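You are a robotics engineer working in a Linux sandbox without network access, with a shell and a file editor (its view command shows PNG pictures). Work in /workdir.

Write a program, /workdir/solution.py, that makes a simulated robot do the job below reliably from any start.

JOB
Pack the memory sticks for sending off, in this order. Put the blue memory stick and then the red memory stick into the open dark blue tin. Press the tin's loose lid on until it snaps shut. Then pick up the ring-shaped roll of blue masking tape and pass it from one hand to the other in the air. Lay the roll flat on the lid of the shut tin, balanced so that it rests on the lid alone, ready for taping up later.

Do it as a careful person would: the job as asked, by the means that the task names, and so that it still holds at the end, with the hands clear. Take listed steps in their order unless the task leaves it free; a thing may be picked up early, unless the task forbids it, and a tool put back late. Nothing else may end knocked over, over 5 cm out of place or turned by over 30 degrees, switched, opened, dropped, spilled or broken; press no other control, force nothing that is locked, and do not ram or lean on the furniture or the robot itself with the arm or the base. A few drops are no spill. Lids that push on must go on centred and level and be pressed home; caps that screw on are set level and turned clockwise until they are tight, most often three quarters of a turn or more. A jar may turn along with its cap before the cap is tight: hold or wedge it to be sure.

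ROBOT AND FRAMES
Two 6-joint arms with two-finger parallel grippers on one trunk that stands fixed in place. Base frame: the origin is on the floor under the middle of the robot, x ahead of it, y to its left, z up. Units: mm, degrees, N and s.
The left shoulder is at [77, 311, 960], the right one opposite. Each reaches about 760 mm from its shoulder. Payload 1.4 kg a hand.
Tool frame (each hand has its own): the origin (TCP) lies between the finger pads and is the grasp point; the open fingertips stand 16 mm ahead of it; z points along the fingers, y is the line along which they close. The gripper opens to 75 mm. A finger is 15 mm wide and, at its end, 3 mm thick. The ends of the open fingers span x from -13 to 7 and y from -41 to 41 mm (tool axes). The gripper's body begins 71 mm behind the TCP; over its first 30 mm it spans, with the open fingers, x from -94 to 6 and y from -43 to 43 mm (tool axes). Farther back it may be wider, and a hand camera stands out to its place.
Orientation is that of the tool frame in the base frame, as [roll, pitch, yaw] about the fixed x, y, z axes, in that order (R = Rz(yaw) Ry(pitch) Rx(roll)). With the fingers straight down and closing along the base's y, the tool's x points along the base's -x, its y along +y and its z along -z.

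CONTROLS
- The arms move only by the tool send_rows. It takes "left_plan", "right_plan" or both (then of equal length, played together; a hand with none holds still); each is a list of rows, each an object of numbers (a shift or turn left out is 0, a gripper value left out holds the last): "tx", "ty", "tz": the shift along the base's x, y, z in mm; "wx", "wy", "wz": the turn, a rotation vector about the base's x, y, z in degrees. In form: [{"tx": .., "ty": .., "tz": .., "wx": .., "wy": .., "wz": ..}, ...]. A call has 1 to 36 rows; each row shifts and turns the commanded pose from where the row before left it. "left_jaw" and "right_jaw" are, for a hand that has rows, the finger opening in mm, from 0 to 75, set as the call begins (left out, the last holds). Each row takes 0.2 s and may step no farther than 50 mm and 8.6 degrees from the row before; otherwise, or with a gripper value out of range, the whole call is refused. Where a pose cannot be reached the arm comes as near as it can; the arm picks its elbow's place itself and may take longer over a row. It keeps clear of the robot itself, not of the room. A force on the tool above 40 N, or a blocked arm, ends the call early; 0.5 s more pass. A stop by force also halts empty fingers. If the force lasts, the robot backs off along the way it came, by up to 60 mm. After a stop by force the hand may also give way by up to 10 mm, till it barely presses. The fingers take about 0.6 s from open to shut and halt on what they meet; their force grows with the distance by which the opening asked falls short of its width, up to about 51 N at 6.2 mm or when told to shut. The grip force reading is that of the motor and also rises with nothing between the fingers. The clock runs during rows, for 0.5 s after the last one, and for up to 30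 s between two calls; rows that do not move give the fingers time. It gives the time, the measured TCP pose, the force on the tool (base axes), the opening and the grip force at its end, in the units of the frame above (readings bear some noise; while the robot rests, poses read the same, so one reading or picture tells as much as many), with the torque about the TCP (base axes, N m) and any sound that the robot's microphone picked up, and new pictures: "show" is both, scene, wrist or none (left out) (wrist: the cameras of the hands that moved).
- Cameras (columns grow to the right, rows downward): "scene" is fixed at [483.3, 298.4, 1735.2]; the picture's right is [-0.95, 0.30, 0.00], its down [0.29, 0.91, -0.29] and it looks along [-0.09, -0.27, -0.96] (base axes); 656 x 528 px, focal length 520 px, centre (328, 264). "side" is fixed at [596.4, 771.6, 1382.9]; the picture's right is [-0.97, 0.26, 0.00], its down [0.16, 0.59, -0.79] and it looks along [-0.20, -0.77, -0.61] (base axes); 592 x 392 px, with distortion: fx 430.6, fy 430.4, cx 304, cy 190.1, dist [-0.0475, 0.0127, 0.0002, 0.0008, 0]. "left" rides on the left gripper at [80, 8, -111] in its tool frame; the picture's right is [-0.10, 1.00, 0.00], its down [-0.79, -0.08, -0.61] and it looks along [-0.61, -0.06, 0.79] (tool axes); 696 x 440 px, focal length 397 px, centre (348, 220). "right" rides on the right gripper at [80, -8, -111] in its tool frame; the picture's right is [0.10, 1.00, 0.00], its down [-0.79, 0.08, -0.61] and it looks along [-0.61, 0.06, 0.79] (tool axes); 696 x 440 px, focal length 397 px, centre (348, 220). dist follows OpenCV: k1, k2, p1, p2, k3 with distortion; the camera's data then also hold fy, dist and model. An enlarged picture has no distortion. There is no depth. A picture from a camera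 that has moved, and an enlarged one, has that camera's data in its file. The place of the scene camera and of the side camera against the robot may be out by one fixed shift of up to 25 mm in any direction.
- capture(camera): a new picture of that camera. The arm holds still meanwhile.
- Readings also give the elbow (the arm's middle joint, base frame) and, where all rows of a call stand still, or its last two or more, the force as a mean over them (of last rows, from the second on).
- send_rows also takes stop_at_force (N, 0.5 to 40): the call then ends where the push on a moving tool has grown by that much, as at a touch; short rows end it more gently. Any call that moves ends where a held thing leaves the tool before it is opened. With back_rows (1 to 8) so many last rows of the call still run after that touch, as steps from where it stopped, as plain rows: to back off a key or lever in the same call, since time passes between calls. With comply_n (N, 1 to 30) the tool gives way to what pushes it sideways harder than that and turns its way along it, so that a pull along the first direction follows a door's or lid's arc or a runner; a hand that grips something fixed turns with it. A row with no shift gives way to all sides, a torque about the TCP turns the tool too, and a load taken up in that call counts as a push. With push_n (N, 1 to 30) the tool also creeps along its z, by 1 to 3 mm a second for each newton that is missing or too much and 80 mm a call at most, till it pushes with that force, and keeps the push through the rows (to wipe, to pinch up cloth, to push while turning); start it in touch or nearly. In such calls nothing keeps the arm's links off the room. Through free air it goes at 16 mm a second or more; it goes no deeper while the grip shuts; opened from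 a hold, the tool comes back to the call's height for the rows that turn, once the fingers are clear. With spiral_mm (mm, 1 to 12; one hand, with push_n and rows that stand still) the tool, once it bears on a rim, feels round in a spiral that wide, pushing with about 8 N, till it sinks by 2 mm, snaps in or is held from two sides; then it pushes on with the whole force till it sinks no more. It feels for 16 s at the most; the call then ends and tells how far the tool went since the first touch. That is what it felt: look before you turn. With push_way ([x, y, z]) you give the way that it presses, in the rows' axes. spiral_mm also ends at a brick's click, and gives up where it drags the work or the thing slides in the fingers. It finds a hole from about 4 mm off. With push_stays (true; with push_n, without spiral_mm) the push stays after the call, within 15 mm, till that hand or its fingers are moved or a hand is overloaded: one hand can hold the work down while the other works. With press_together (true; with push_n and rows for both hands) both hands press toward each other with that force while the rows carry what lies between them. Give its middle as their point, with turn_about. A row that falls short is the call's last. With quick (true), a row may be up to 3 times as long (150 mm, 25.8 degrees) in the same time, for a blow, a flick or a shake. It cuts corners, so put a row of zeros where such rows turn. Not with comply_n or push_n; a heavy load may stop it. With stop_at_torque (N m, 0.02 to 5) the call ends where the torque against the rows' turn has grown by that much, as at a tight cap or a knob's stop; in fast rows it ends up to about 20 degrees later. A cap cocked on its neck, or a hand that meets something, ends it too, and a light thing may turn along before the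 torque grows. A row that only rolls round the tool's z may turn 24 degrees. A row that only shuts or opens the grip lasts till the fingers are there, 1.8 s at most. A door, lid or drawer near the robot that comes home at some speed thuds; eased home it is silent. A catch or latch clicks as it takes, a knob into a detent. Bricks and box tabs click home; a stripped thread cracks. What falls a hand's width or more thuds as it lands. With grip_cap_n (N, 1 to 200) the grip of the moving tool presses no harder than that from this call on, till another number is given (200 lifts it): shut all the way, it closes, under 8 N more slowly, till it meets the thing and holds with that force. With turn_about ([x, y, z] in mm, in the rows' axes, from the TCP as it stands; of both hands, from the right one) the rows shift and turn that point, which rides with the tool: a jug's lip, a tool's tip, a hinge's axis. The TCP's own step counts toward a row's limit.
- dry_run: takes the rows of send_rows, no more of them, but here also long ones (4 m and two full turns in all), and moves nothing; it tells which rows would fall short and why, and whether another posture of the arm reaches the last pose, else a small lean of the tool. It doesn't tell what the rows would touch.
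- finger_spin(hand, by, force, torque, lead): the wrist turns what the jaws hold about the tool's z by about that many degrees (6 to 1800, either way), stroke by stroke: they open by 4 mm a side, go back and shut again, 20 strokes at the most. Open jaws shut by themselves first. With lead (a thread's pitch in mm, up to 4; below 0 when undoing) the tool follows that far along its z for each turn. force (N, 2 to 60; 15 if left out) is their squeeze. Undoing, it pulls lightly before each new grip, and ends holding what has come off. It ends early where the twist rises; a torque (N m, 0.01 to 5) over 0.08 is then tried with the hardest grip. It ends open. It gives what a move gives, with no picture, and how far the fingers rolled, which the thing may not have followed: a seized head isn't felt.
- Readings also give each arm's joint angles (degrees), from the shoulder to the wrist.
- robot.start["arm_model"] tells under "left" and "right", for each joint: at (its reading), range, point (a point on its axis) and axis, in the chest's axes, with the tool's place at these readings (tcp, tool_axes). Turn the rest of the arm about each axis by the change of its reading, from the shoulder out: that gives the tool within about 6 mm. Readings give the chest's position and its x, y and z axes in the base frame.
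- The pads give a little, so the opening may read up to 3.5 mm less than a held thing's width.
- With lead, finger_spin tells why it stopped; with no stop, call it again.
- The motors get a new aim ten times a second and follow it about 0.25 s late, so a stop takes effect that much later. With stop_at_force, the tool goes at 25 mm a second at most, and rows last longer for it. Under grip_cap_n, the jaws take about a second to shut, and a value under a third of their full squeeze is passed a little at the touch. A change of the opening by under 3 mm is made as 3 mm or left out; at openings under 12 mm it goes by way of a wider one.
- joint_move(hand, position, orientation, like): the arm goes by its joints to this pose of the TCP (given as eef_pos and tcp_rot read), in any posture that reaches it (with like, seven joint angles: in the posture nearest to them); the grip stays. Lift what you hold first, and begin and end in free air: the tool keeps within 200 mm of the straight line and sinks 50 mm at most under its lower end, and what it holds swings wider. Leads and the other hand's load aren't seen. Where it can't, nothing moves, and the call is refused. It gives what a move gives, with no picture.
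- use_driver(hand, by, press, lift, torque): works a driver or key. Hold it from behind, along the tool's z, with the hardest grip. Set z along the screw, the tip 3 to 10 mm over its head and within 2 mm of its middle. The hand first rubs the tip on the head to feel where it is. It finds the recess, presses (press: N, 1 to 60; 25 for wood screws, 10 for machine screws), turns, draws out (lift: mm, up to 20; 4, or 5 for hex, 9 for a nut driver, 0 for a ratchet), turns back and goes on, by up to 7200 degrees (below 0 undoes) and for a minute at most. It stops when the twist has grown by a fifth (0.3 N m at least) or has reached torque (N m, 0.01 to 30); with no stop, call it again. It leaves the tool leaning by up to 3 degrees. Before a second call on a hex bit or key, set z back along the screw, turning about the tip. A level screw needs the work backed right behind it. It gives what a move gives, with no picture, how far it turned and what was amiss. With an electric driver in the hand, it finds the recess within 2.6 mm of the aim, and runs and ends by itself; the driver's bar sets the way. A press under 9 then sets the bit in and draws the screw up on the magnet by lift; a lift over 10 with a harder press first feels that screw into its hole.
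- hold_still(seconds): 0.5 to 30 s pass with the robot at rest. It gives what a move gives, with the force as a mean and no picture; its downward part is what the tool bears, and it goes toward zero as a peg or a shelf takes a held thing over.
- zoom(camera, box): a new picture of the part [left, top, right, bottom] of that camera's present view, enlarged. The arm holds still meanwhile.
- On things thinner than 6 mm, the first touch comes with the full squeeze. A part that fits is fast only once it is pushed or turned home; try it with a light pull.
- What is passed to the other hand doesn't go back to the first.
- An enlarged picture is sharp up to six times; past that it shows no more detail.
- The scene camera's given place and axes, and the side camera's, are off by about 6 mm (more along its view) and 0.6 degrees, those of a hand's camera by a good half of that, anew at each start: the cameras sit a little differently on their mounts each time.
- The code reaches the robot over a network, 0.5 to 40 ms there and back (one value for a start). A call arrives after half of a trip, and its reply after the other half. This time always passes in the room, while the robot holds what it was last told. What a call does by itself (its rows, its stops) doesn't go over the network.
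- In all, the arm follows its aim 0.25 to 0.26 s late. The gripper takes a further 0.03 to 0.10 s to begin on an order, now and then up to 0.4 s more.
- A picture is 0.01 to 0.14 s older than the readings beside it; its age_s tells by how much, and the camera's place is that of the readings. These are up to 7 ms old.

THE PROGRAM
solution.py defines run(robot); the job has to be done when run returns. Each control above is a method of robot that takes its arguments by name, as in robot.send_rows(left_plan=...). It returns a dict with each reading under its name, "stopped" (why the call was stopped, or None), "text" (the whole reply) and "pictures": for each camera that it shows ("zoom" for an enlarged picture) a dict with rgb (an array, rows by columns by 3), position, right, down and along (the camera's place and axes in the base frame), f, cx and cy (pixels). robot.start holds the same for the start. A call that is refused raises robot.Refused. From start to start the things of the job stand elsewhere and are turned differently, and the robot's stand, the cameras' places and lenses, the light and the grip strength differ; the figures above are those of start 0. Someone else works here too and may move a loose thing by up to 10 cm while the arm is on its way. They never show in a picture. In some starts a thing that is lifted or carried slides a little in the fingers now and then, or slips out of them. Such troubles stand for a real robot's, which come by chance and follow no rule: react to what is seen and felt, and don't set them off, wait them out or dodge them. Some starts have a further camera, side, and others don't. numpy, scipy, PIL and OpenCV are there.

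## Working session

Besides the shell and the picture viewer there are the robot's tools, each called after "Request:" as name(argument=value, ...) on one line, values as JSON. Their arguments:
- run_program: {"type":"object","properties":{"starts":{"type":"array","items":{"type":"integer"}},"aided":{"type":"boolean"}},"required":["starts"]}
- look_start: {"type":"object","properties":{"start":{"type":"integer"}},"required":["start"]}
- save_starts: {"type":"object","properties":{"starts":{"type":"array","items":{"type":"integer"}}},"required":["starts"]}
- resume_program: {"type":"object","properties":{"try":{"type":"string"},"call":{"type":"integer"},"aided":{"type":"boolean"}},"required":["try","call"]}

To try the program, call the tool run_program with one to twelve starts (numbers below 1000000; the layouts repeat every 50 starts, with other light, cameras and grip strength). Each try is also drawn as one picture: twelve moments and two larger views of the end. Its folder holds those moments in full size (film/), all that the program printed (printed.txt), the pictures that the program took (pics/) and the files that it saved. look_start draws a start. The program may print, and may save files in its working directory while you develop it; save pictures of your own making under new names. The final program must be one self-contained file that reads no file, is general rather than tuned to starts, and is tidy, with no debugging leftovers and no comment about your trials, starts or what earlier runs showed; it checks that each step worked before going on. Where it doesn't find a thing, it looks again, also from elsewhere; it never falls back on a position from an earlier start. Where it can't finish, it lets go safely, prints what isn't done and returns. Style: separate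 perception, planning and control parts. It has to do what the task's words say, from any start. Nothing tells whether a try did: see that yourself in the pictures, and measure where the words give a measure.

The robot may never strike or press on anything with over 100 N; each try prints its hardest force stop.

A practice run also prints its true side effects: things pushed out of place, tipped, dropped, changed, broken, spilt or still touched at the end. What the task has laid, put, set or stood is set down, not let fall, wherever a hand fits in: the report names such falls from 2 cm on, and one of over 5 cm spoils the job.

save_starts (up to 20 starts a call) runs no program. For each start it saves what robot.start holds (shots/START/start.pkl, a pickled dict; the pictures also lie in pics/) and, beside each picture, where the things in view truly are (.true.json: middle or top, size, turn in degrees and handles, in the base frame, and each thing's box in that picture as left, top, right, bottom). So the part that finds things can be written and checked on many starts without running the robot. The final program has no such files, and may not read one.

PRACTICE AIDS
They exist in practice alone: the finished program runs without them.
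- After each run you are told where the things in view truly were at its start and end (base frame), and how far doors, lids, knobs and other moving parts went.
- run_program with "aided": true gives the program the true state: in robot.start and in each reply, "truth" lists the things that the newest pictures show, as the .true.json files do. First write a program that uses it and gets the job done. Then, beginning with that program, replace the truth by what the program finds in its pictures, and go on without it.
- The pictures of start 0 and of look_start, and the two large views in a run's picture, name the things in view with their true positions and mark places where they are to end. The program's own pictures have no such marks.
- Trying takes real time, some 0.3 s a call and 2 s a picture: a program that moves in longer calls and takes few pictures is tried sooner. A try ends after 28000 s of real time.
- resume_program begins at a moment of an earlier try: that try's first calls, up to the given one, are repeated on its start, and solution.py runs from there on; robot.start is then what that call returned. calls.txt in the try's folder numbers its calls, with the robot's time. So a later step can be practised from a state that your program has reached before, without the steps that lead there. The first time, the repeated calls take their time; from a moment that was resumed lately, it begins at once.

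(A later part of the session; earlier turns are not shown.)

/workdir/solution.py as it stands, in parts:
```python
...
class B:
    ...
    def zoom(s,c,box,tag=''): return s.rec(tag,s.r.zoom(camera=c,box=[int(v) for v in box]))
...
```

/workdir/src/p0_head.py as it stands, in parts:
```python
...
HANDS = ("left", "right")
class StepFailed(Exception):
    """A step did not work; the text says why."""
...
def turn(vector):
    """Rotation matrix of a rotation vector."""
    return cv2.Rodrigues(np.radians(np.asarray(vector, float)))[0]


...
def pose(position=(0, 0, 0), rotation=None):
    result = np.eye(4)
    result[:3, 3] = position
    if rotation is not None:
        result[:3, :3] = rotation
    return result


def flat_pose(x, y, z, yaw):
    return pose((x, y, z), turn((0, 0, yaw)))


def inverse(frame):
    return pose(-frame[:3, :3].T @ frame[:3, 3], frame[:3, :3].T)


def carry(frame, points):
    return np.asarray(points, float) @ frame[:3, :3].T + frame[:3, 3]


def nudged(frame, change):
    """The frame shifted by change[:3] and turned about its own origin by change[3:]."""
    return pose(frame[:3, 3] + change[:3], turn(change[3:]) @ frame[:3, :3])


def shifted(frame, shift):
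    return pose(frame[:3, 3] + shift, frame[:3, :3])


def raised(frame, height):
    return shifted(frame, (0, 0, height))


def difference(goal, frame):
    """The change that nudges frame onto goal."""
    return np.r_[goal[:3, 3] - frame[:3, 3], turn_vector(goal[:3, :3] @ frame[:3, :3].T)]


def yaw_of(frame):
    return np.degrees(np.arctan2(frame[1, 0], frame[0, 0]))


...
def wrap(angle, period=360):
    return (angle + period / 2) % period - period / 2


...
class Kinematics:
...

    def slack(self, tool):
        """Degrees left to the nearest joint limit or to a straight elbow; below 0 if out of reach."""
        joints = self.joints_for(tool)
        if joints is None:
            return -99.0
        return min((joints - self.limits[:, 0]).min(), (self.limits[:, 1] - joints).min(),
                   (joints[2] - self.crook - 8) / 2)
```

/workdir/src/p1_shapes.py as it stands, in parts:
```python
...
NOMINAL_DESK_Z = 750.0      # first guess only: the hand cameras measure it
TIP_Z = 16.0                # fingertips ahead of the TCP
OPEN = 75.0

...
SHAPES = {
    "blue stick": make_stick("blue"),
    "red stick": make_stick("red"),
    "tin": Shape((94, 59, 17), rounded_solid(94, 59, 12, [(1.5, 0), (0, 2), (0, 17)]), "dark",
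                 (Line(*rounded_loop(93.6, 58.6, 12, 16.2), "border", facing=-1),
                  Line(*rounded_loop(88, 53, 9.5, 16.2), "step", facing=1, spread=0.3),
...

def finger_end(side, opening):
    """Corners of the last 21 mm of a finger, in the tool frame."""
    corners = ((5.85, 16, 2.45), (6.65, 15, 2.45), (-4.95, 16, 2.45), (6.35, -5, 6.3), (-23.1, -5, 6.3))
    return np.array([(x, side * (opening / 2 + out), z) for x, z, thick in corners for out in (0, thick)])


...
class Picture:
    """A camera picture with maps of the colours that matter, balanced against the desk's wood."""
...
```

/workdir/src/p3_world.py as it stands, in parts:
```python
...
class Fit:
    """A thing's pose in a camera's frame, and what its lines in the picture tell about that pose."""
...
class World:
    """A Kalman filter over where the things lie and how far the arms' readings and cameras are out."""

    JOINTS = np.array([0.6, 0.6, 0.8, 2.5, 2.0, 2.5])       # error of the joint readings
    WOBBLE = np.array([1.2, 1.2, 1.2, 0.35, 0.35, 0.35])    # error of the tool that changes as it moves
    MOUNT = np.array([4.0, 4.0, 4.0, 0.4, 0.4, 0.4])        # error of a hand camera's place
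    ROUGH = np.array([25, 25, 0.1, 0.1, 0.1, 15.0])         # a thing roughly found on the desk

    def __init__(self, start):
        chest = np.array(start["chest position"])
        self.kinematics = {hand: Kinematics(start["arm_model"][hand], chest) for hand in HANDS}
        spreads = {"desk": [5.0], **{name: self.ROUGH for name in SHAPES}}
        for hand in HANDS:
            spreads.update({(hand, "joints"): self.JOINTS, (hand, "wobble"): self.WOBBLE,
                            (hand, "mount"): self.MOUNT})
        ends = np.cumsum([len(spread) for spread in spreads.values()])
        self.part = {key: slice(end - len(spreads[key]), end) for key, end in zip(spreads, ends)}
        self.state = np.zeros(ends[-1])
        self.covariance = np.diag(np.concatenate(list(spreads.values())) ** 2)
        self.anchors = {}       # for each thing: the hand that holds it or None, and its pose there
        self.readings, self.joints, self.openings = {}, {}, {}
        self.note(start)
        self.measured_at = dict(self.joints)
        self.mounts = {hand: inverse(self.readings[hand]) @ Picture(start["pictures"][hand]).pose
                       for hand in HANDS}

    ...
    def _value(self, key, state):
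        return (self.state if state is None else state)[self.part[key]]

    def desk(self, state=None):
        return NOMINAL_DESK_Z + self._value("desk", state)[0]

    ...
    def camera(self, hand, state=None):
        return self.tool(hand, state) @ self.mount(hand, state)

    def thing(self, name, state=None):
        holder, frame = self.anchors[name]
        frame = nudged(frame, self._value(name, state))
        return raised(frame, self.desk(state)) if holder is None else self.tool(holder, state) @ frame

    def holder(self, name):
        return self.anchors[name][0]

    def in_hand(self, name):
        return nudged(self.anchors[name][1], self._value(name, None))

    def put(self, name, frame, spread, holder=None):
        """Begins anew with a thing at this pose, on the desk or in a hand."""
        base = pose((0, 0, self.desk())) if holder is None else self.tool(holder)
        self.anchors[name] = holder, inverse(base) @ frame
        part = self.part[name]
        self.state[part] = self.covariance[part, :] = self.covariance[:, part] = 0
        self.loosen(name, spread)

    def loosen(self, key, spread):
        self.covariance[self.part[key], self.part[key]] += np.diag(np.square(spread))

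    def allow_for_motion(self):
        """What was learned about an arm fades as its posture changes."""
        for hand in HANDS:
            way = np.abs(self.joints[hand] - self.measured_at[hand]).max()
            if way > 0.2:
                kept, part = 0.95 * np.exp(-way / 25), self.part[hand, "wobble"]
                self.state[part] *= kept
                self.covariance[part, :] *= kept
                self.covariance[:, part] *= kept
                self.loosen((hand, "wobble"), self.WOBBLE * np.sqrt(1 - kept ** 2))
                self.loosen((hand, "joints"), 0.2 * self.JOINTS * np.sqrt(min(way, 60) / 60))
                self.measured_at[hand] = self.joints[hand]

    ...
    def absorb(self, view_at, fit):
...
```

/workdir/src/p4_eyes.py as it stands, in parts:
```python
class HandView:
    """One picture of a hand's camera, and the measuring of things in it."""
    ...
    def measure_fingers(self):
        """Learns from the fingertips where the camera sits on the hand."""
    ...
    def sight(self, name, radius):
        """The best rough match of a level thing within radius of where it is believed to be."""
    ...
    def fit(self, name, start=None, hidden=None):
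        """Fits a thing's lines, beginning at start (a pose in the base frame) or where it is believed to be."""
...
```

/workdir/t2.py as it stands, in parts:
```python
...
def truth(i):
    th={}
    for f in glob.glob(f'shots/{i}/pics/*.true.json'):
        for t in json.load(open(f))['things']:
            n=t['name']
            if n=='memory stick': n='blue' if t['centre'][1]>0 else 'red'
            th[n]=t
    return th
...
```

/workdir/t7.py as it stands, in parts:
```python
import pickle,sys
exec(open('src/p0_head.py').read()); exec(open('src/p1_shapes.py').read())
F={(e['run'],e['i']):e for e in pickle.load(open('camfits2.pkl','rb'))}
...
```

```bash
cd /workdir; python3 - <<'E'
s=open('src/p3_world.py').read()
s=s.replace("JOINTS = np.array([0.6, 0.6, 0.8, 2.5, 2.0, 2.5])       #","JOINTS = np.array([1.0, 1.5, 2.5, 3.0, 1.5, 2.5])       #")
s=s.replace("self.loosen((hand, \"joints\"), 0.2 * self.JOINTS * np.sqrt(min(way, 60) / 60))","self.loosen((hand, \"joints\"), self.DRIFT * np.sqrt(min(way, 60) / 60))")
s=s.replace("    WOBBLE =","    DRIFT = np.array([0.12, 0.12, 0.15, 0.4, 0.3, 0.4])     # its change from one posture to another\n    WOBBLE =")
s=s.replace("""                       for hand in HANDS}

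    def note(""","""                       for hand in HANDS}
        for hand in HANDS:
            self._bound_errors(hand)

    def _bound_errors(self, hand):
        \"\"\"The joints' errors largely cancel at the fingertips, which lie within millimetres of their reading.\"\"\"
        arm = self.kinematics[hand]
        joints = arm.joints_for(tool_pose(arm.base + (420, 0, NOMINAL_DESK_Z), 0, 15))
        near = Fit(arm.forward(joints), np.diag([1, 1, 1, 0, 0, 0]) / 4.0 ** 2, np.zeros(6), 0, 1.0)
        self.absorb(lambda state: arm.forward(joints + self._value((hand, "joints"), state)), near)

    def note(""")
open('src/p3_world.py','w').write(s)
s=open('src/p1_shapes.py').read()
s=s.replace("TIP_Z = 16.0                # fingertips ahead of the TCP\n","TIP = np.array([0.85, 0, 16])   # midway between the fingertips, in the tool frame\n")
s=s.replace('''def finger_end(side''','''def tool_pose(tip, heading, pitch, swing=0.0):
    """The tool with its fingertips at tip, pointing down and by pitch along the heading, away from its camera."""
    rotation = turn((0, 0, heading)) @ turn((swing, 0, 0)) @ turn((0, 180 - pitch, 0))
    return pose(tip - rotation @ TIP, rotation)


def finger_end(side''')
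open('src/p1_shapes.py','w').write(s)
E
cat > src/p6_arm.py <<'E'


# ======================================================================================
# Control: one arm
# ======================================================================================

class Arm:
    """Brings a hand to true poses, making up for the readings' errors and the joints' friction."""

    FRICTION = np.array([0.25, 0.78, 0.6, 0.35, 0.2, 0.3])      # degrees by which a joint trails
    SHAKE = 2.2 * FRICTION * (1, 1, -1, 1, 1, 1)

    def __init__(self, robot, world, hand):
        self.robot, self.world, self.hand = robot, world, hand
        self.kinematics = world.kinematics[hand]
        self.command = world.readings[hand]     # where the tool would be read without friction
        self.reply = None

    @property
    def tool(self):
        return self.world.tool(self.hand)

    @property
    def opening(self):
        return self.world.openings[self.hand]

    def send(self, commands, opening=None, **options):
        """Plays a list of commanded poses, and tells whether it got to the end."""
        for first in range(0, len(commands), 36):
            rows = []
            for command in commands[first:first + 36]:
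                step = np.round(difference(command, self.command), 1)
                self.command = nudged(self.command, step)
                rows.append(dict(zip(("tx", "ty", "tz", "wx", "wy", "wz"), step.tolist())))
            if opening is not None:
                options[f"{self.hand}_jaw"] = float(opening)
            self.reply = self.robot.send_rows(**{f"{self.hand}_plan": rows}, **options)
            self.world.note(self.reply)
            if self.reply["stopped"] or "out of reach" in self.reply["text"]:
                self.command = self.world.readings[self.hand]
                return False
        return True

    def joints_for(self, goal):
        joints = self.world.joints_for(self.hand, goal)
        if joints is None or self.kinematics.room(joints) < 0:
            raise StepFailed(f"the {self.hand} arm cannot reach {np.round(goal[:3, 3])}")
        return joints

    def path_to(self, goal, pace):
        """Commands that lead the joints evenly to a true pose, each ahead by its friction."""
        now, forward = self.world.joints[self.hand], self.kinematics.forward
        way = self.joints_for(goal) - now
        told = self.kinematics.joints_for(self.command)
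        lead = np.where(np.abs(way) > 0.06, np.sign(way) * self.FRICTION, 0 if told is None else told - now)
        samples = [forward(now + part * way) for part in np.linspace(0, 1, 11)]
        steps = np.array([difference(after, before) for before, after in zip(samples, samples[1:])])
        count = 15 * max(np.linalg.norm(steps[:, :3], axis=1).max() / pace,
                         np.linalg.norm(steps[:, 3:], axis=1).max() / 8)
        parts = np.linspace(0, 1, int(count) + 3)
        commands = []
        for part in parts * parts * (3 - 2 * parts):
            dip = (1 - part) * samples[0][2, 3] + part * samples[-1][2, 3] - forward(now + part * way)[2, 3]
            command = forward(now + lead + part * way)
            lifted = raised(command, max(dip, 0))
            commands.append(lifted if self.kinematics.slack(lifted) > 0 else command)
        return commands

    def move(self, goal, pace=35, opening=None, **options):
        if not self.send(self.path_to(goal, pace), opening, **options):
            raise StepFailed(f"the {self.hand} arm was stopped: {self.reply['stopped'] or 'out of reach'}")

    def settle(self, goal):
        """Shakes the joints free of their friction at a true pose; needs 10 mm of room below."""
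        joints = self.joints_for(goal)
        swings = [self.kinematics.forward(joints + self.SHAKE * size * (-1) ** k)
                  for k, size in enumerate(np.linspace(1, 0, 11))]
        if self.send(swings):
            self.command = nudged(self.command, 0.7 * difference(self.world.readings[self.hand], self.command))

    def set_jaw(self, opening, **options):
        self.send([self.command] * 4, opening, **options)
E
python3 - <<'E'
s=open('/workdir/src/p0_head.py').read()
old=s[s.index('    def slack('):]
new='''    def room(self, joints):
        """Degrees left to the nearest joint limit or to a straight elbow."""
        return min((joints - self.limits[:, 0]).min(), (self.limits[:, 1] - joints).min(),
                   (joints[2] - self.crook - 6) / 2)

    def slack(self, tool):
        joints = self.joints_for(tool)
        return -99.0 if joints is None else self.room(joints)
'''
open('/workdir/src/p0_head.py','w').write(s.replace(old,new))
E
cat > exp/dev.py <<'E'


import pickle, sys
np.set_printoptions(precision=1,suppress=True,linewidth=170)
class Spy:
    def __init__(s,robot):
        s.r=robot; s.start=robot.start; s.Refused=robot.Refused; s.log=[dict(robot.start,call='start')]; s.truth={}; s.n=0; s.see(robot.start)
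    def see(s,rep):
        for t in rep.get('truth') or []:
            n=t['name']; k={'tin':'tin','tin lid':'lid','masking tape':'roll'}.get(n)
            if k: s.truth[k]=t
        st=[t for t in rep.get('truth') or [] if t['name']=='memory stick']
        if st: s.truth['sticks']=st
    def __getattr__(s,name):
        f=getattr(s.r,name)
        def g(**kw):
            rep=f(**kw); s.n+=1; s.log.append(dict(rep,call=name,args=kw)); s.see(rep)
            extra=[l for l in rep['text'].split('\n') if not l.startswith(('left_','right_','clock','chest'))] if name!='capture' and name!='zoom' else []
            if extra: print('   #',s.n,' / '.join(extra)[:400])
            return rep
        return g
    def save(s): pickle.dump(s.log,open('log.pkl','wb'))
def tr(spy,*names):
    for n in names:
        for t in (spy.truth[n] if n=='sticks' else [spy.truth[n]]): print('   TRUE',n,t['centre'],'yaw',t['yaw'],'tilt',t['tilt'],t['foot_top_z'])
def desc(F): return f"{F[:3,3]} yaw {yaw_of(F):.1f} tilt {F[:2,2]*57.3}"
def look(robot,W,h,*names,fingers=True,coarse=True):
    V=HandView(W,h,Picture(robot.capture(camera=h)['pictures'][h]))
    if fingers: V.measure_fingers()
    for n in names:
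        st=None; sc=1
        if W.holder(n) is None and coarse:
            s=V.sight(n,40); sc=s.score
            dy=wrap(yaw_of(s.frame)-yaw_of(W.thing(n)),SHAPES[n].period or 1e-3); st=flat_pose(*s.frame[:3,3],yaw_of(W.thing(n))+dy)
        f=V.fit(n,st); inn=difference(W.camera(h)@f.view,W.thing(n))
        if f.support>0.5 and sc>0.3: V.absorb(n,f)
        print(f"  look {robot.n} {h} {n} sc {sc:.2f} sup {f.support:.2f}/{f.count} inn {inn} -> {desc(W.thing(n))}")
    return V
def lowest(T,opening=60): return min(carry(T,finger_end(s,opening))[:,2].min() for s in (-1,1))
def init(robot):
    W=World(robot.start)
    for t in robot.start['truth']:
        n=t['name']; k={'tin':'tin','tin lid':'lid','masking tape':'roll','memory stick':'blue stick' if t['centre'][1]>0 else 'red stick'}.get(n)
        if k: W.put(k,flat_pose(*t['centre'][:2],750,t['yaw']+(90 if 'stick' in k else 0)),[1,1,.1,.1,.1,1])
    return W,{h:Arm(robot,W,h) for h in HANDS}
def state(A,goal): print('  at',A.robot.n,difference(A.tool,goal),'F',A.reply[A.hand+'_contact_force'],'open',A.opening,'grip',A.reply[A.hand+'_gripper_force'])
def run(robot):
    sys.stdout=open('out.txt','w'); spy=Spy(robot)
    try: experiment(spy)
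    except Exception:
        import traceback; traceback.print_exc(file=sys.stdout)
    finally: spy.save(); sys.stdout.flush()
E
cat > exp/e5.py <<'E'
def experiment(robot):
    W,arms=init(robot); A=arms['right']; h='right'; pitch=15
    def grasp():
        L=W.thing('lid'); T=tool_pose(L[:3,3],yaw_of(L),pitch); return raised(T,W.desk()-lowest(T))
    A.move(raised(grasp(),80)); look(robot,W,h,'lid')
    A.move(raised(grasp(),18)); A.settle(raised(grasp(),18)); look(robot,W,h,'lid'); state(A,raised(grasp(),18))
    A.settle(raised(grasp(),18)); look(robot,W,h,'lid'); state(A,raised(grasp(),18))
    A.move(raised(grasp(),-3),pace=8); state(A,grasp()); look(robot,W,h,'lid'); state(A,grasp())
    A.set_jaw(0,grip_cap_n=20); state(A,grasp())
    W.put('lid',W.thing('lid'),[2,3,2,2,2,3],h); look(robot,W,h,'lid',fingers=False); print('in hand',desc(W.in_hand('lid')))
    W.loosen('lid',[1,1,1,2,2,2])
    A.move(raised(A.tool,70),pace=15); state(A,grasp()); look(robot,W,h,'lid',fingers=False);  print('in hand',desc(W.in_hand('lid'))); tr(robot,'lid')
    def place():
        T=W.thing('tin'); y=yaw_of(T); y=wrap(y-35,180)+35
        return flat_pose(*T[:2,3],T[2,3]+15,y)@inverse(W.in_hand('lid'))
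    G=place(); A.move(shifted(G,G[:3,0]*[1,1,0]*60+[0,0,60])); look(robot,W,h,'lid','tin',fingers=False)
    A.move(raised(place(),16)); A.settle(raised(place(),16)); state(A,raised(place(),16)); look(robot,W,h,'lid','tin',fingers=False,coarse=False); state(A,raised(place(),16))
    A.settle(raised(place(),16)); look(robot,W,h,'lid','tin',fingers=False,coarse=False); state(A,raised(place(),16))
    A.move(raised(place(),-3),pace=6); state(A,place()); W.loosen('lid',[.5,.5,.5,2,2,1]); look(robot,W,h,'lid','tin',fingers=False,coarse=False); state(A,place()); tr(robot,'lid','tin')
    G=A.tool
    for d in (6,12):
        A.send([raised(A.command,-3),raised(A.command,-6)]); state(A,place()); robot.capture(camera=h); tr(robot,'lid','tin')
    A.send([raised(A.command,12)])
    A.set_jaw(75); W.put('lid',W.thing('lid'),[2,2,2,2,2,3]); A.move(raised(G,50),pace=15); look(robot,W,h,'lid','tin',coarse=False); tr(robot,'lid','tin')
    robot.zoom(camera='side',box=[200,100,450,270])
    L=W.thing('lid'); T=tool_pose(L[:3,3],yaw_of(G)+180,10); T=raised(T,L[2,3]+3-lowest(T))
    A.move(raised(T,15),opening=0); A.settle(raised(T,15)); A.move(T,pace=6); state(A,T)
    for k in range(8):
        ok=A.send([raised(A.command,-2.5),raised(A.command,-5)]); state(A,T); robot.capture(camera=h); tr(robot,'lid')
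        if not ok: break
    A.move(raised(T,60),pace=15); A.set_jaw(75); W.loosen('lid',[2,2,2,2,2,3]); look(robot,W,h,'lid','tin',coarse=False); tr(robot,'lid','tin')
E
cat > bx.sh <<'E'
#!/bin/bash
cd /workdir; cat src/p0_head.py src/p1_shapes.py src/p2_find.py src/p3_world.py src/p4_eyes.py src/p6_arm.py exp/dev.py exp/$1.py > solution.py; python3 -c "import solution"
E
chmod +x bx.sh; ./bx.sh e5
```

```text
(no output)
```

Request:
run_program(starts=[0], aided=true)

```text
start 0: the program ran to its end; ended at 54 s after 51 calls; force stops 0; side effects: travel tin/cap is still touched; picture: runs/007_start0/film.png
truly, at the start (base frame, mm): memory stick middle [500.0, 98.0, 754.0], turned 0.0 degrees; tin middle [466.0, -1.0, 758.0], turned 84.0 degrees; memory stick middle [510.0, -262.0, 754.0], turned 0.0 degrees; masking tape middle [566.0, 278.0, 762.0], turned -128.0 degrees; tin lid middle [510.0, -180.0, 751.0], turned 0.0 degrees; memory card middle [670.0, 467.0, 772.0], turned -90.0 degrees; memory card middle [670.0, 501.0, 772.0], turned -90.0 degrees; memory card middle [670.0, 433.0, 772.0], turned -90.0 degrees
truly, at the end (base frame, mm): memory stick middle [500.0, 98.0, 754.0], turned 0.0 degrees; tin middle [468.0, 1.0, 758.0], turned 84.0 degrees; memory stick middle [510.0, -262.0, 754.0], turned 0.0 degrees; masking tape middle [566.0, 278.0, 762.0], turned -128.0 degrees; tin lid middle [468.0, 1.0, 769.0], turned 85.0 degrees; patch lead plug middle [685.0, 0.0, 756.0], turned -112.0 degrees; patch lead plug middle [685.0, 110.0, 756.0], turned 112.0 degrees; patch lead middle [724.0, 57.0, 753.0]; recorder level wheel middle [720.0, 216.0, 771.0], turned to 135.0 degrees (shut 0.0, open 270.0); field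 recorder stop key middle [700.0, 246.0, 790.0], slid to -0.0 (shut 0.0, open 2.0); top pedestal drawer middle [623.0, -120.0, 503.0], slid to 0.0 (shut 0.0, open 455.0); field recorder record key middle [700.0, 278.0, 790.0], slid to -0.0 (shut 0.0, open 2.0); field recorder middle [768.0, 280.0, 769.0], turned -90.0 degrees; recorder power switch middle [702.0, 322.0, 792.0], slid to 0.0 (shut 0.0, open 8.0); microfibre cloth middle [786.0, -284.0, 753.0], its own corners [[616.0, -450.0, 753.0], [940.0, -452.0, 753.0], [948.0, -129.0, 754.0], [625.0, -127.0, 753.0]], 100% lying open; mug middle [920.0, -65.0, 797.0], turned 10.0 degrees
truly, parts that move: top pedestal drawer slides from 0 (shut) to 455 (open) mm: 0 at the start, 0 to 0 on the way, 0 at the end; recorder level wheel turns from 0 (shut) to 270 (open) degrees: 135 at the start, 135 to 135 on the way, 135 at the end; middle pedestal drawer slides from 0 (shut) to 455 (open) mm: 0 at the start, 0 to 0 on the way, 0 at the end; field recorder stop key slides from 0 (shut) to 2 (open) mm: -0 at the start, -0 to -0 on the way, -0 at the end; field recorder record key slides from 0 (shut) to 2 (open) mm: -0 at the start, -0 to -0 on the way, -0 at the end; recorder power switch slides from 0 (shut) to 8 (open) mm: 0 at the start, 0 to 0 on the way, 0 at the end
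```

```bash
cd /workdir; cat runs/007_start0/out.txt
```

```text
   # 1 right joints allow a turn about the tool's z of: [100.0, -130.0]
  look 2 right lid sc 0.74 sup 1.00/216 inn [ 6.9  3.4  2.9  1.3 -0.5  0.8] -> [ 510.4 -180.   752.1] yaw 0.3 tilt [ 0. -0.]
   # 3 right joints allow a turn about the tool's z of: [100.0, -130.0]
   # 4 right joints allow a turn about the tool's z of: [100.0, -130.0]
  look 5 right lid sc 0.88 sup 0.86/292 inn [-5.1  1.6  0.9 -0.5 -1.5  0. ] -> [ 509.8 -180.   753.9] yaw 0.1 tilt [ 0. -0.]
  at 5 [ 3.7 -2.6 -3.2  0.4  2.   0.1] F [-2.6, -1.5, -0.4] open 74.9 grip 0.1
   # 6 right joints allow a turn about the tool's z of: [100.0, -130.0]
  look 7 right lid sc 0.91 sup 0.87/286 inn [ 0.1  0.3  0.1 -0.1 -0.2  0. ] -> [ 509.8 -180.   753.9] yaw 0.1 tilt [ 0. -0.]
  at 7 [-0.  -0.9 -0.5  0.1  0.1 -0.2] F [-2.4, -0.9, -0.7] open 74.9 grip 0.1
   # 8 right joints allow a turn about the tool's z of: [100.0, -130.0]
  at 8 [-0.3  0.6 -1.3  0.1  0.1 -0. ] F [0.4, 0.0, 3.5] open 74.9 grip 0.1
  look 9 right lid sc 0.91 sup 0.87/292 inn [-0.3  1.2 -1.1 -0.1 -0.1  0. ] -> [ 509.7 -180.   753.5] yaw 0.1 tilt [ 0. -0.]
  at 9 [ 0.3 -0.8 -0.2  0.2  0.   0. ] F [0.4, 0.0, 3.5] open 74.9 grip 0.1
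   # 10 right joints allow a turn about the tool's z of: [100.0, -130.0]
  at 10 [ 0.6 -0.  -0.2  0.4 -0.2  0.1] F [2.0, -0.1, 3.0] open 60.1 grip 19.2
  look 11 right lid sc 1.00 sup 0.88/268 inn [ 0.3 -0.  -0.1 -0.2 -0.2 -0.2] -> [ 510.1 -180.1  753.2] yaw -0.1 tilt [-0.2  0.1]
in hand [ 1.6 -0.1 17.1] yaw -179.7 tilt [-14.8   0.6]
   # 12 right joints allow a turn about the tool's z of: [100.0, -130.0]
  at 12 [ 0.3  0.1 69.6 -0.  -0.4  0.2] F [-0.8, -1.0, -2.5] open 60.1 grip 18.4
  look 13 right lid sc 1.00 sup 0.72/219 inn [ 0.2 -0.1 -0.  -0.  -0.1  0. ] -> [ 511.5 -178.9  822.8] yaw 0.0 tilt [-0.7  0.5]
in hand [ 1.4 -0.2 17.1] yaw -179.8 tilt [-14.7   0.5]
   TRUE lid [512.0, -179.0, 819.0] yaw 0.0 tilt 0 [817.0, 821.0]
   # 14 right joints allow a turn about the tool's z of: [180.0, -60.0]
  look 15 right lid sc 1.00 sup 0.80/246 inn [-0.  -0.2  0.1 -0.1  0.   0.1] -> [462.2 -56.8 829.4] yaw 83.8 tilt [0.1 0. ]
  look 15 right tin sc 0.18 sup 0.00/0 inn [ 0. -0.  0.  0.  0.  0.] -> [466.   -1.  753.5] yaw 84.0 tilt [0. 0.]
   # 16 right joints allow a turn about the tool's z of: [170.0, -70.0]
   # 17 right joints allow a turn about the tool's z of: [170.0, -70.0]
  at 17 [ 0.4  0.3 -1.6  0.1  0.3  0.1] F [2.9, 1.2, 0.1] open 60.1 grip 18.8
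  look 18 right lid sc 1.00 sup 0.78/237 inn [-0. -0. -0.  0.  0.  0.] -> [467.1  -0.1 783.1] yaw 84.1 tilt [ 0.4 -0.1]
  look 18 right tin sc 1.00 sup 1.00/30 inn [-1.3  6.3  1.8  0.6 -0.2  1. ] -> [465.7  -0.3 753.5] yaw 84.3 tilt [-0.  0.]
  at 18 [ 2.6 -5.  -3.1 -0.5  0.6 -1. ] F [2.9, 1.2, 0.1] open 60.1 grip 18.8
   # 19 right joints allow a turn about the tool's z of: [170.0, -70.0]
  look 20 right lid sc 1.00 sup 0.77/234 inn [-0.  0. -0.  0.  0.  0.] -> [466.    0.2 785.2] yaw 84.0 tilt [ 0.2 -0.1]
  look 20 right tin sc 1.00 sup 1.00/57 inn [ 0.2 -0.  -0.3  0.1 -0.7 -0.4] -> [465.4  -0.5 753.1] yaw 84.0 tilt [-0. -0.]
  at 20 [ 0.8  0.6  0.9 -0.   0.8  0.1] F [5.8, 3.5, -0.8] open 60.1 grip 19.3
   # 21 right joints allow a turn about the tool's z of: [170.0, -70.0]
  at 21 [-0.6  0.7  2.7 -0.3  0.2  0.2] F [3.3, 2.1, 4.4] open 60.1 grip 19.1
  look 22 right lid sc 1.00 sup 0.83/254 inn [-0.  -0.1  0.1  0.4 -0.2 -0. ] -> [465.3   0.8 770.9] yaw 84.1 tilt [ 0.  -0.2]
  look 22 right tin sc 1.00 sup 1.00/30 inn [-0.4  1.4  1.6 -0.  -0.  -0. ] -> [465.3  -0.4 752.9] yaw 84.0 tilt [-0. -0.]
  at 22 [ 0.4 -0.2  1.5  0.3  0.1  0.1] F [3.3, 2.1, 4.4] open 60.1 grip 19.1
   TRUE lid [467.0, 0.0, 770.0] yaw 85.0 tilt 0 [768.0, 771.0]
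   TRUE tin [466.0, 0.0, 758.0] yaw 84.0 tilt 0 [750.0, 767.0]
   # 23 right joints allow a turn about the tool's z of: [170.0, -70.0]
  at 23 [ 0.4 -1.1  0.6  0.3 -0.2  0.1] F [4.6, 2.9, 7.9] open 60.1 grip 19.0
   TRUE lid [467.0, 1.0, 770.0] yaw 85.0 tilt 0 [768.0, 771.0]
   TRUE tin [466.0, 0.0, 758.0] yaw 84.0 tilt 0 [750.0, 767.0]
   # 25 right joints allow a turn about the tool's z of: [170.0, -70.0]
  at 25 [ 0.1 -0.2  0.2  0.3 -0.2  0.1] F [1.7, 0.6, 8.6] open 60.1 grip 18.6
   TRUE lid [467.0, 1.0, 770.0] yaw 85.0 tilt 0 [768.0, 771.0]
   TRUE tin [467.0, 0.0, 758.0] yaw 84.0 tilt 0 [750.0, 767.0]
   # 27 right joints allow a turn about the tool's z of: [170.0, -70.0]
   # 28 right joints allow a turn about the tool's z of: [170.0, -70.0]
   # 29 right joints allow a turn about the tool's z of: [170.0, -70.0]
  look 30 right lid sc 1.00 sup 0.94/244 inn [-0.2  3.   3.9  0.1  0.4  0.1] -> [465.4   0.4 769.1] yaw 84.1 tilt [ 0.1 -0.2]
  look 30 right tin sc 1.00 sup 0.94/102 inn [-0.  -0.6  4.1  0.3  0.1 -0. ] -> [465.2  -1.1 752.8] yaw 84.0 tilt [-0. -0.]
   TRUE lid [467.0, 1.0, 770.0] yaw 85.0 tilt 0 [768.0, 771.0]
   TRUE tin [467.0, 1.0, 758.0] yaw 84.0 tilt 0 [750.0, 767.0]
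   # 32 right joints allow a turn about the tool's z of: [170.0, -70.0]
   # 33 right joints allow a turn about the tool's z of: [170.0, -70.0]
   # 34 right joints allow a turn about the tool's z of: [170.0, -70.0]
  at 34 [-0.7 -0.1 -0.2 -0.1  0.3 -0. ] F [3.0, 3.1, 2.2] open 0.0 grip 8.9
   # 35 right joints allow a turn about the tool's z of: [170.0, -70.0]
  at 35 [-0.6 -0.4 -0.9 -0.2  0.3 -0.2] F [0.3, 0.1, 4.8] open 0.0 grip 9.1
   TRUE lid [467.0, 1.0, 770.0] yaw 85.0 tilt 0 [768.0, 771.0]
   # 37 right joints allow a turn about the tool's z of: [170.0, -70.0]
  at 37 [-0.6  0.1 -1.3 -0.2  0.2 -0.3] F [-0.9, -0.4, 6.9] open 0.0 grip 8.9
   TRUE lid [467.0, 1.0, 770.0] yaw 85.0 tilt 0 [768.0, 771.0]
   # 39 right joints allow a turn about the tool's z of: [170.0, -70.0]
  at 39 [-0.3  0.2 -1.7 -0.2  0.2 -0.3] F [2.1, 1.9, 7.1] open 0.0 grip 9.7
   TRUE lid [467.0, 1.0, 770.0] yaw 85.0 tilt 0 [768.0, 771.0]
   # 41 right joints allow a turn about the tool's z of: [170.0, -70.0]
  at 41 [-0.   0.4 -2.2 -0.2  0.1 -0.4] F [-0.9, -1.0, 8.2] open 0.0 grip 9.3
   TRUE lid [468.0, 1.0, 770.0] yaw 85.0 tilt 0 [768.0, 771.0]
   # 43 right joints allow a turn about the tool's z of: [170.0, -70.0]
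  at 43 [ 0.5  0.4 -2.5 -0.1 -0.  -0.4] F [2.1, 1.6, 10.4] open 0.0 grip 9.3
   TRUE lid [468.0, 1.0, 770.0] yaw 85.0 tilt 0 [768.0, 771.0]
   # 45 right joints allow a turn about the tool's z of: [170.0, -70.0]
  at 45 [ 0.8  0.5 -3.2 -0.1 -0.  -0.4] F [1.9, 1.9, 10.8] open 0.0 grip 9.0
   TRUE lid [468.0, 1.0, 769.0] yaw 85.0 tilt 0 [768.0, 771.0]
   # 47 right joints allow a turn about the tool's z of: [170.0, -70.0] / heard: snap
  at 47 [ 0.5  0.4 -4.2  0.  -0.2 -0.5] F [0.7, 0.7, 12.8] open 0.0 grip 9.8
   TRUE lid [468.0, 1.0, 769.0] yaw 85.0 tilt 0 [767.0, 770.0]
   # 49 right joints allow a turn about the tool's z of: [170.0, -70.0]
  at 49 [ 0.9  0.4 -4.5  0.1 -0.3 -0.7] F [1.9, 1.6, 13.6] open 0.0 grip 9.5
   TRUE lid [468.0, 1.0, 769.0] yaw 85.0 tilt 0 [767.0, 770.0]
Traceback (most recent call last):
  File "solution.py", line 868, in run
    try: experiment(spy)
         ~~~~~~~~~~^^^^^
  File "solution.py", line 902, in experiment
    A.move(raised(T,60),pace=15); A.set_jaw(75); W.loosen('lid',[2,2,2,2,2,3]); look(robot,W,h,'lid','tin',coarse=False); tr(robot,'lid','tin')
    ~~~~~~^^^^^^^^^^^^^^^^^^^^^^
  File "solution.py", line 807, in move
    if not self.send(self.path_to(goal, pace), opening, **options):
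           ~~~~~~~~~^^^^^^^^^^^^^^^^^^^^^^^^^^^^^^^^^^^^^^^^^^^^^^
  File "solution.py", line 774, in send
    self.reply = self.robot.send_rows(**{f"{self.hand}_plan": rows}, **options)
                 ~~~~~~~~~~~~~~~~~~~~^^^^^^^^^^^^^^^^^^^^^^^^^^^^^^^^^^^^^^^^^^
  File "solution.py", line 836, in g
    rep=f(**kw); s.n+=1; s.log.append(dict(rep,call=name,args=kw)); s.see(rep)
Refused: row 1 steps farther than a row can; nothing moved
```

View /workdir/runs/007_start0/film.png

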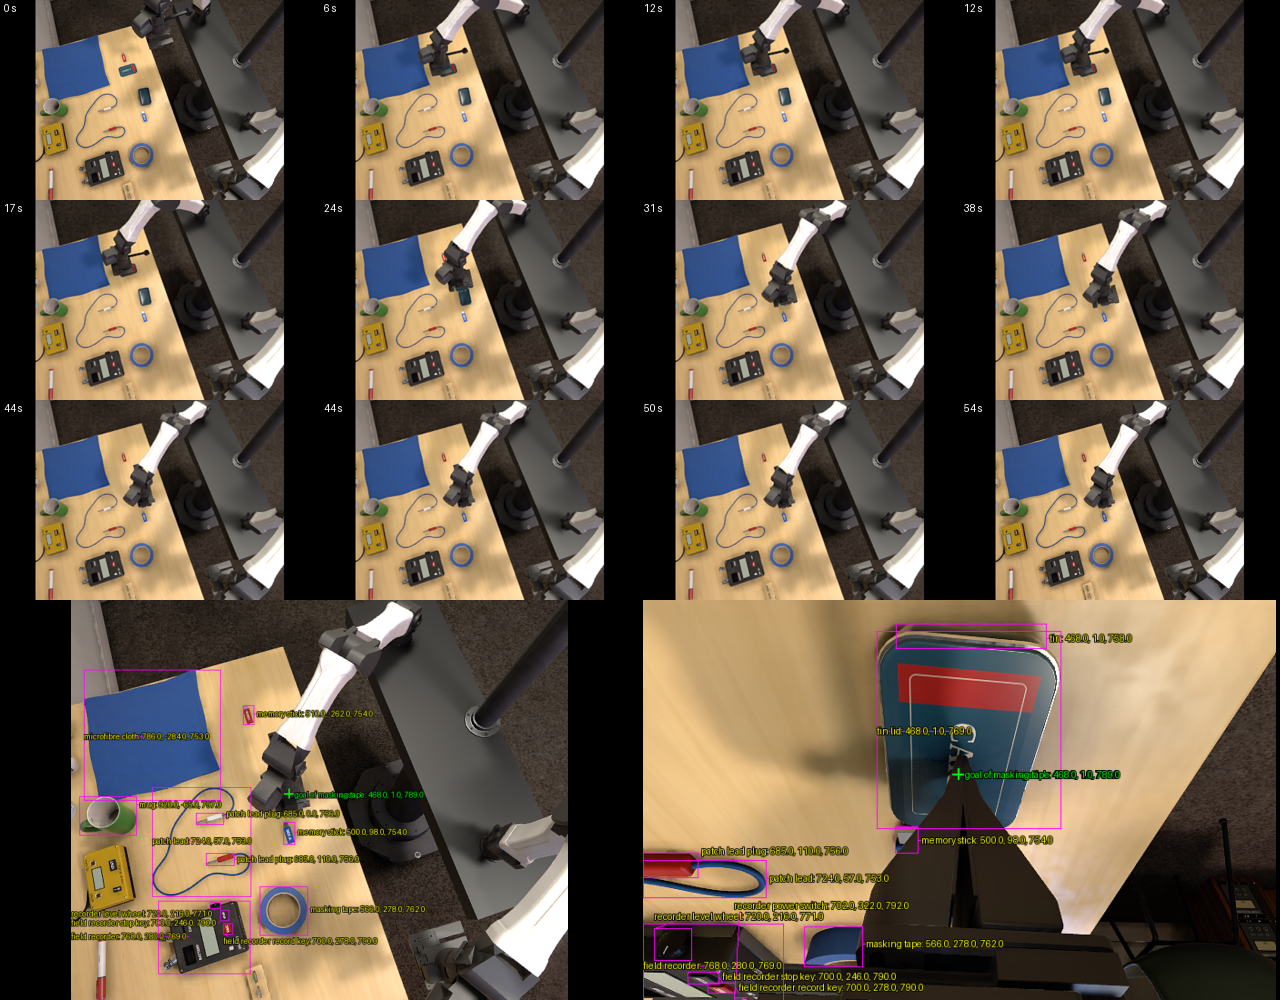

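```bash
cd /workdir; cat > t13.py <<'E'
from t8 import *
for f in ('p3_world',): exec(open(f'src/{f}.py').read())
L=pickle.load(open(sys.argv[1],'rb')); W=World(L[0]); h='right'; K=W.kinematics[h]; C=W.readings[h]
for i,d in enumerate(L):
    if d['call']!='send_rows': continue
    rows=d['args'].get(h+'_plan',[])
    for r in rows: C=nudged(C,np.array([r[k] for k in ('tx','ty','tz','wx','wy','wz')]))
    W.note(d); q=W.joints[h]
    J=np.array([difference(K.forward(q+0.01*u),K.forward(q))/0.01 for u in np.eye(6)]).T
    Wr=np.r_[np.array(d[h+'_contact_force'])/1000,np.radians(d[h+'_moment'])]
    tau=np.degrees(J.T@Wr)
    print(i,'cmd-read',np.round(difference(C,W.readings[h]),1),'dq',K.joints_for(C)-q,'tau',tau,'F',d[h+'_contact_force'])
E
python3 t13.py runs/007_start0/log.pkl
```

```text
1 cmd-read [ 0.9 -2.7 -3.2 -0.4  0.1 -0.1] dq [-0.23  0.42  0.   -0.26  0.26 -0.25] tau [ 0.52 -1.18 -2.05 -1.35 -0.17  0.15] F [5.3, 2.7, 1.4]
3 cmd-read [-2.7 -2.8 -7.9 -0.1  0.9  0.1] dq [-0.29  0.87  0.28 -0.28 -0.21 -0.4 ] tau [ 0.08 -0.97 -0.64 -0.11 -0.03  0.06] F [0.4, 0.4, 2.1]
4 cmd-read [ 2.7  0.6  2.2  0.1 -0.5 -0.2] dq [ 0.01 -0.07 -0.37 -0.07  0.09  0.14] tau [-0.34  0.64  1.07  0.67  0.15 -0.09] F [-2.6, -1.5, -0.4]
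6 cmd-read [ 1.8  0.9  1.7  0.1 -0.3 -0. ] dq [ 0.06 -0.02 -0.36  0.07  0.06  0.07] tau [-0.12  0.71  1.05  0.6   0.05 -0.03] F [-2.4, -0.9, -0.7]
8 cmd-read [-3.1  0.1 -8.4 -0.5  0.5  0.2] dq [ 0.23  0.85  0.52 -0.77  0.3  -0.04] tau [ 0.01 -1.54 -0.92 -0.11 -0.09 -0.03] F [0.4, 0.0, 3.5]
10 cmd-read [-3.9 -0.4 -8.4 -0.6  0.7  0.1] dq [ 0.25  0.86  0.46 -0.49  0.45 -0.  ] tau [-0.24 -1.64 -1.39 -0.5   0.01 -0.03] F [2.0, -0.1, 3.0]
12 cmd-read [ 3.7  1.3 10.5  0.3 -1.2  0. ] dq [ 0.03 -0.98 -0.63  0.37  0.   -0.  ] tau [-0.27  1.23  0.99  0.31  0.09 -0.12] F [-0.8, -1.0, -2.5]
14 cmd-read [-1.4  2.4 -2.9  0.2  0.3  0.8] dq [ 0.22  0.4  -0.04 -0.08 -0.4  -0.51] tau [-0.32  0.02  0.3   0.3   0.15  0.03] F [-0.7, -1.2, 0.3]
16 cmd-read [ 0.3  1.4 -3.8 -0.1 -0.  -0.1] dq [ 0.15  0.62 -0.3  -0.33  0.19  0.27] tau [ 0.12  0.96  1.83  1.52 -0.05  0.19] F [-4.9, -3.4, 0.1]
17 cmd-read [ 1.4  0.4  3.2  0.2 -0.3 -0.2] dq [-0.07 -0.24 -0.25  0.14 -0.02  0.1 ] tau [-0.36 -0.57 -0.98 -0.78  0.15 -0.15] F [2.9, 1.2, 0.1]
19 cmd-read [ 1.9  0.7  1.8  0.2 -0.3  0.1] dq [-0.04  0.02 -0.43  0.07  0.05 -0.11] tau [-0.36 -0.65 -1.8  -1.61  0.12 -0.24] F [5.8, 3.5, -0.8]
21 cmd-read [ -2.4  -1.4 -12.7  -0.3   0.3  -0.3] dq [ 0.05  0.79  1.46 -1.87  0.11  0.32] tau [-0.13 -2.77 -2.34 -1.01  0.07 -0.17] F [3.3, 2.1, 4.4]
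23 cmd-read [ -3.1  -1.1 -17.9  -0.4   0.5  -0.2] dq [ 0.11  1.4   1.5  -2.32  0.06  0.33] tau [-0.24 -4.64 -3.66 -1.37  0.09 -0.18] F [4.6, 2.9, 7.9]
25 cmd-read [ -2.8  -2.  -23.5  -0.4   0.5  -0.2] dq [ 0.01  1.86  1.96 -3.21  0.04  0.23] tau [-0.22 -4.29 -2.62 -0.42  0.08 -0.1 ] F [1.7, 0.6, 8.6]
27 cmd-read [ -3.   -1.6 -12.6  -0.5   0.5  -0.2] dq [ 0.09  0.93  1.13 -1.4   0.13  0.29] tau [-0.48 -2.14 -1.07  0.02  0.21 -0.04] F [0.3, -1.0, 4.6]
28 cmd-read [-2.9 -1.1 -9.7 -0.5  0.6 -0.2] dq [ 0.1   0.89  0.53 -0.68  0.06  0.29] tau [-0.02 -0.98 -0.41  0.11  0.03  0.01] F [-0.3, -0.3, 2.3]
29 cmd-read [ 0.9  2.1 10.4  0.7 -0.5 -0.3] dq [ 0.03 -0.83 -0.74  0.69 -0.23  0.36] tau [-0.18  0.21 -0.72 -0.98  0.06 -0.17] F [3.4, 2.1, -1.5]
32 cmd-read [-1.3  0.3 -5.7 -0.4  0.1 -0.1] dq [ 0.18  0.5   0.34 -0.53  0.26  0.28] tau [-0.27 -0.08  0.21  0.32  0.08  0.04] F [-0.6, -1.1, 0.6]
33 cmd-read [ 1.8  0.4  1.   0.1 -0.3 -0.2] dq [-0.06  0.12 -0.44  0.03  0.09  0.1 ] tau [ 0.26  1.16  1.47  1.03 -0.09  0.15] F [-3.7, -2.2, -1.1]
34 cmd-read [-0.8 -1.9 -7.7 -0.4  0.3 -0.3] dq [-0.07  0.65  0.5  -0.68  0.16  0.25] tau [ 0.38 -1.74 -1.77 -1.01 -0.1  -0.16] F [3.0, 3.1, 2.2]
35 cmd-read [ -1.   -1.6 -12.   -0.3   0.3  -0.1] dq [-0.06  0.89  1.03 -1.5   0.06  0.08] tau [-0.03 -2.27 -1.19  0.01  0.03 -0.01] F [0.3, 0.1, 4.8]
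37 cmd-read [ -0.9  -2.1 -16.7  -0.4   0.4  -0.1] dq [-0.11  1.39  1.16 -1.97  0.05  0.01] tau [ 0.18 -3.05 -1.33  0.32  0.01 -0.01] F [-0.9, -0.4, 6.9]
39 cmd-read [ -1.3  -2.2 -21.3  -0.4   0.4  -0.1] dq [-0.09  1.65  1.74 -2.8   0.06  0.03] tau [ 0.14 -3.78 -2.49 -0.59  0.02 -0.09] F [2.1, 1.9, 7.1]
41 cmd-read [ -1.5  -2.4 -25.8  -0.4   0.5   0. ] dq [-0.11  2.05  2.   -3.37 -0.03 -0.11] tau [-0.08 -3.6  -1.53  0.43  0.09  0.01] F [-0.9, -1.0, 8.2]
43 cmd-read [ -2.   -2.4 -30.5  -0.5   0.6   0. ] dq [-0.08  2.54  2.14 -3.86 -0.02 -0.1 ] tau [ 0.08 -5.32 -3.24 -0.53  0.04 -0.14] F [2.1, 1.6, 10.4]
45 cmd-read [ -2.4  -2.5 -34.8  -0.5   0.6   0. ] dq [-0.06  2.83  2.57 -4.6  -0.02 -0.08] tau [ 0.24 -5.52 -3.34 -0.54  0.05 -0.12] F [1.9, 1.9, 10.8]
47 cmd-read [ -2.   -2.4 -38.9  -0.6   0.8   0.2] dq [-0.1   3.66  1.9  -4.52 -0.11 -0.25] tau [ 0.09 -6.15 -3.31 -0.11  0.05 -0.02] F [0.7, 0.7, 12.8]
49 cmd-read [ -2.4  -2.4 -43.6  -0.7   0.8   0.3] dq [-0.04  4.13  2.08 -5.1  -0.05 -0.31] tau [ 0.06 -6.83 -3.99 -0.51  0.08 -0.06] F [1.9, 1.6, 13.6]
```

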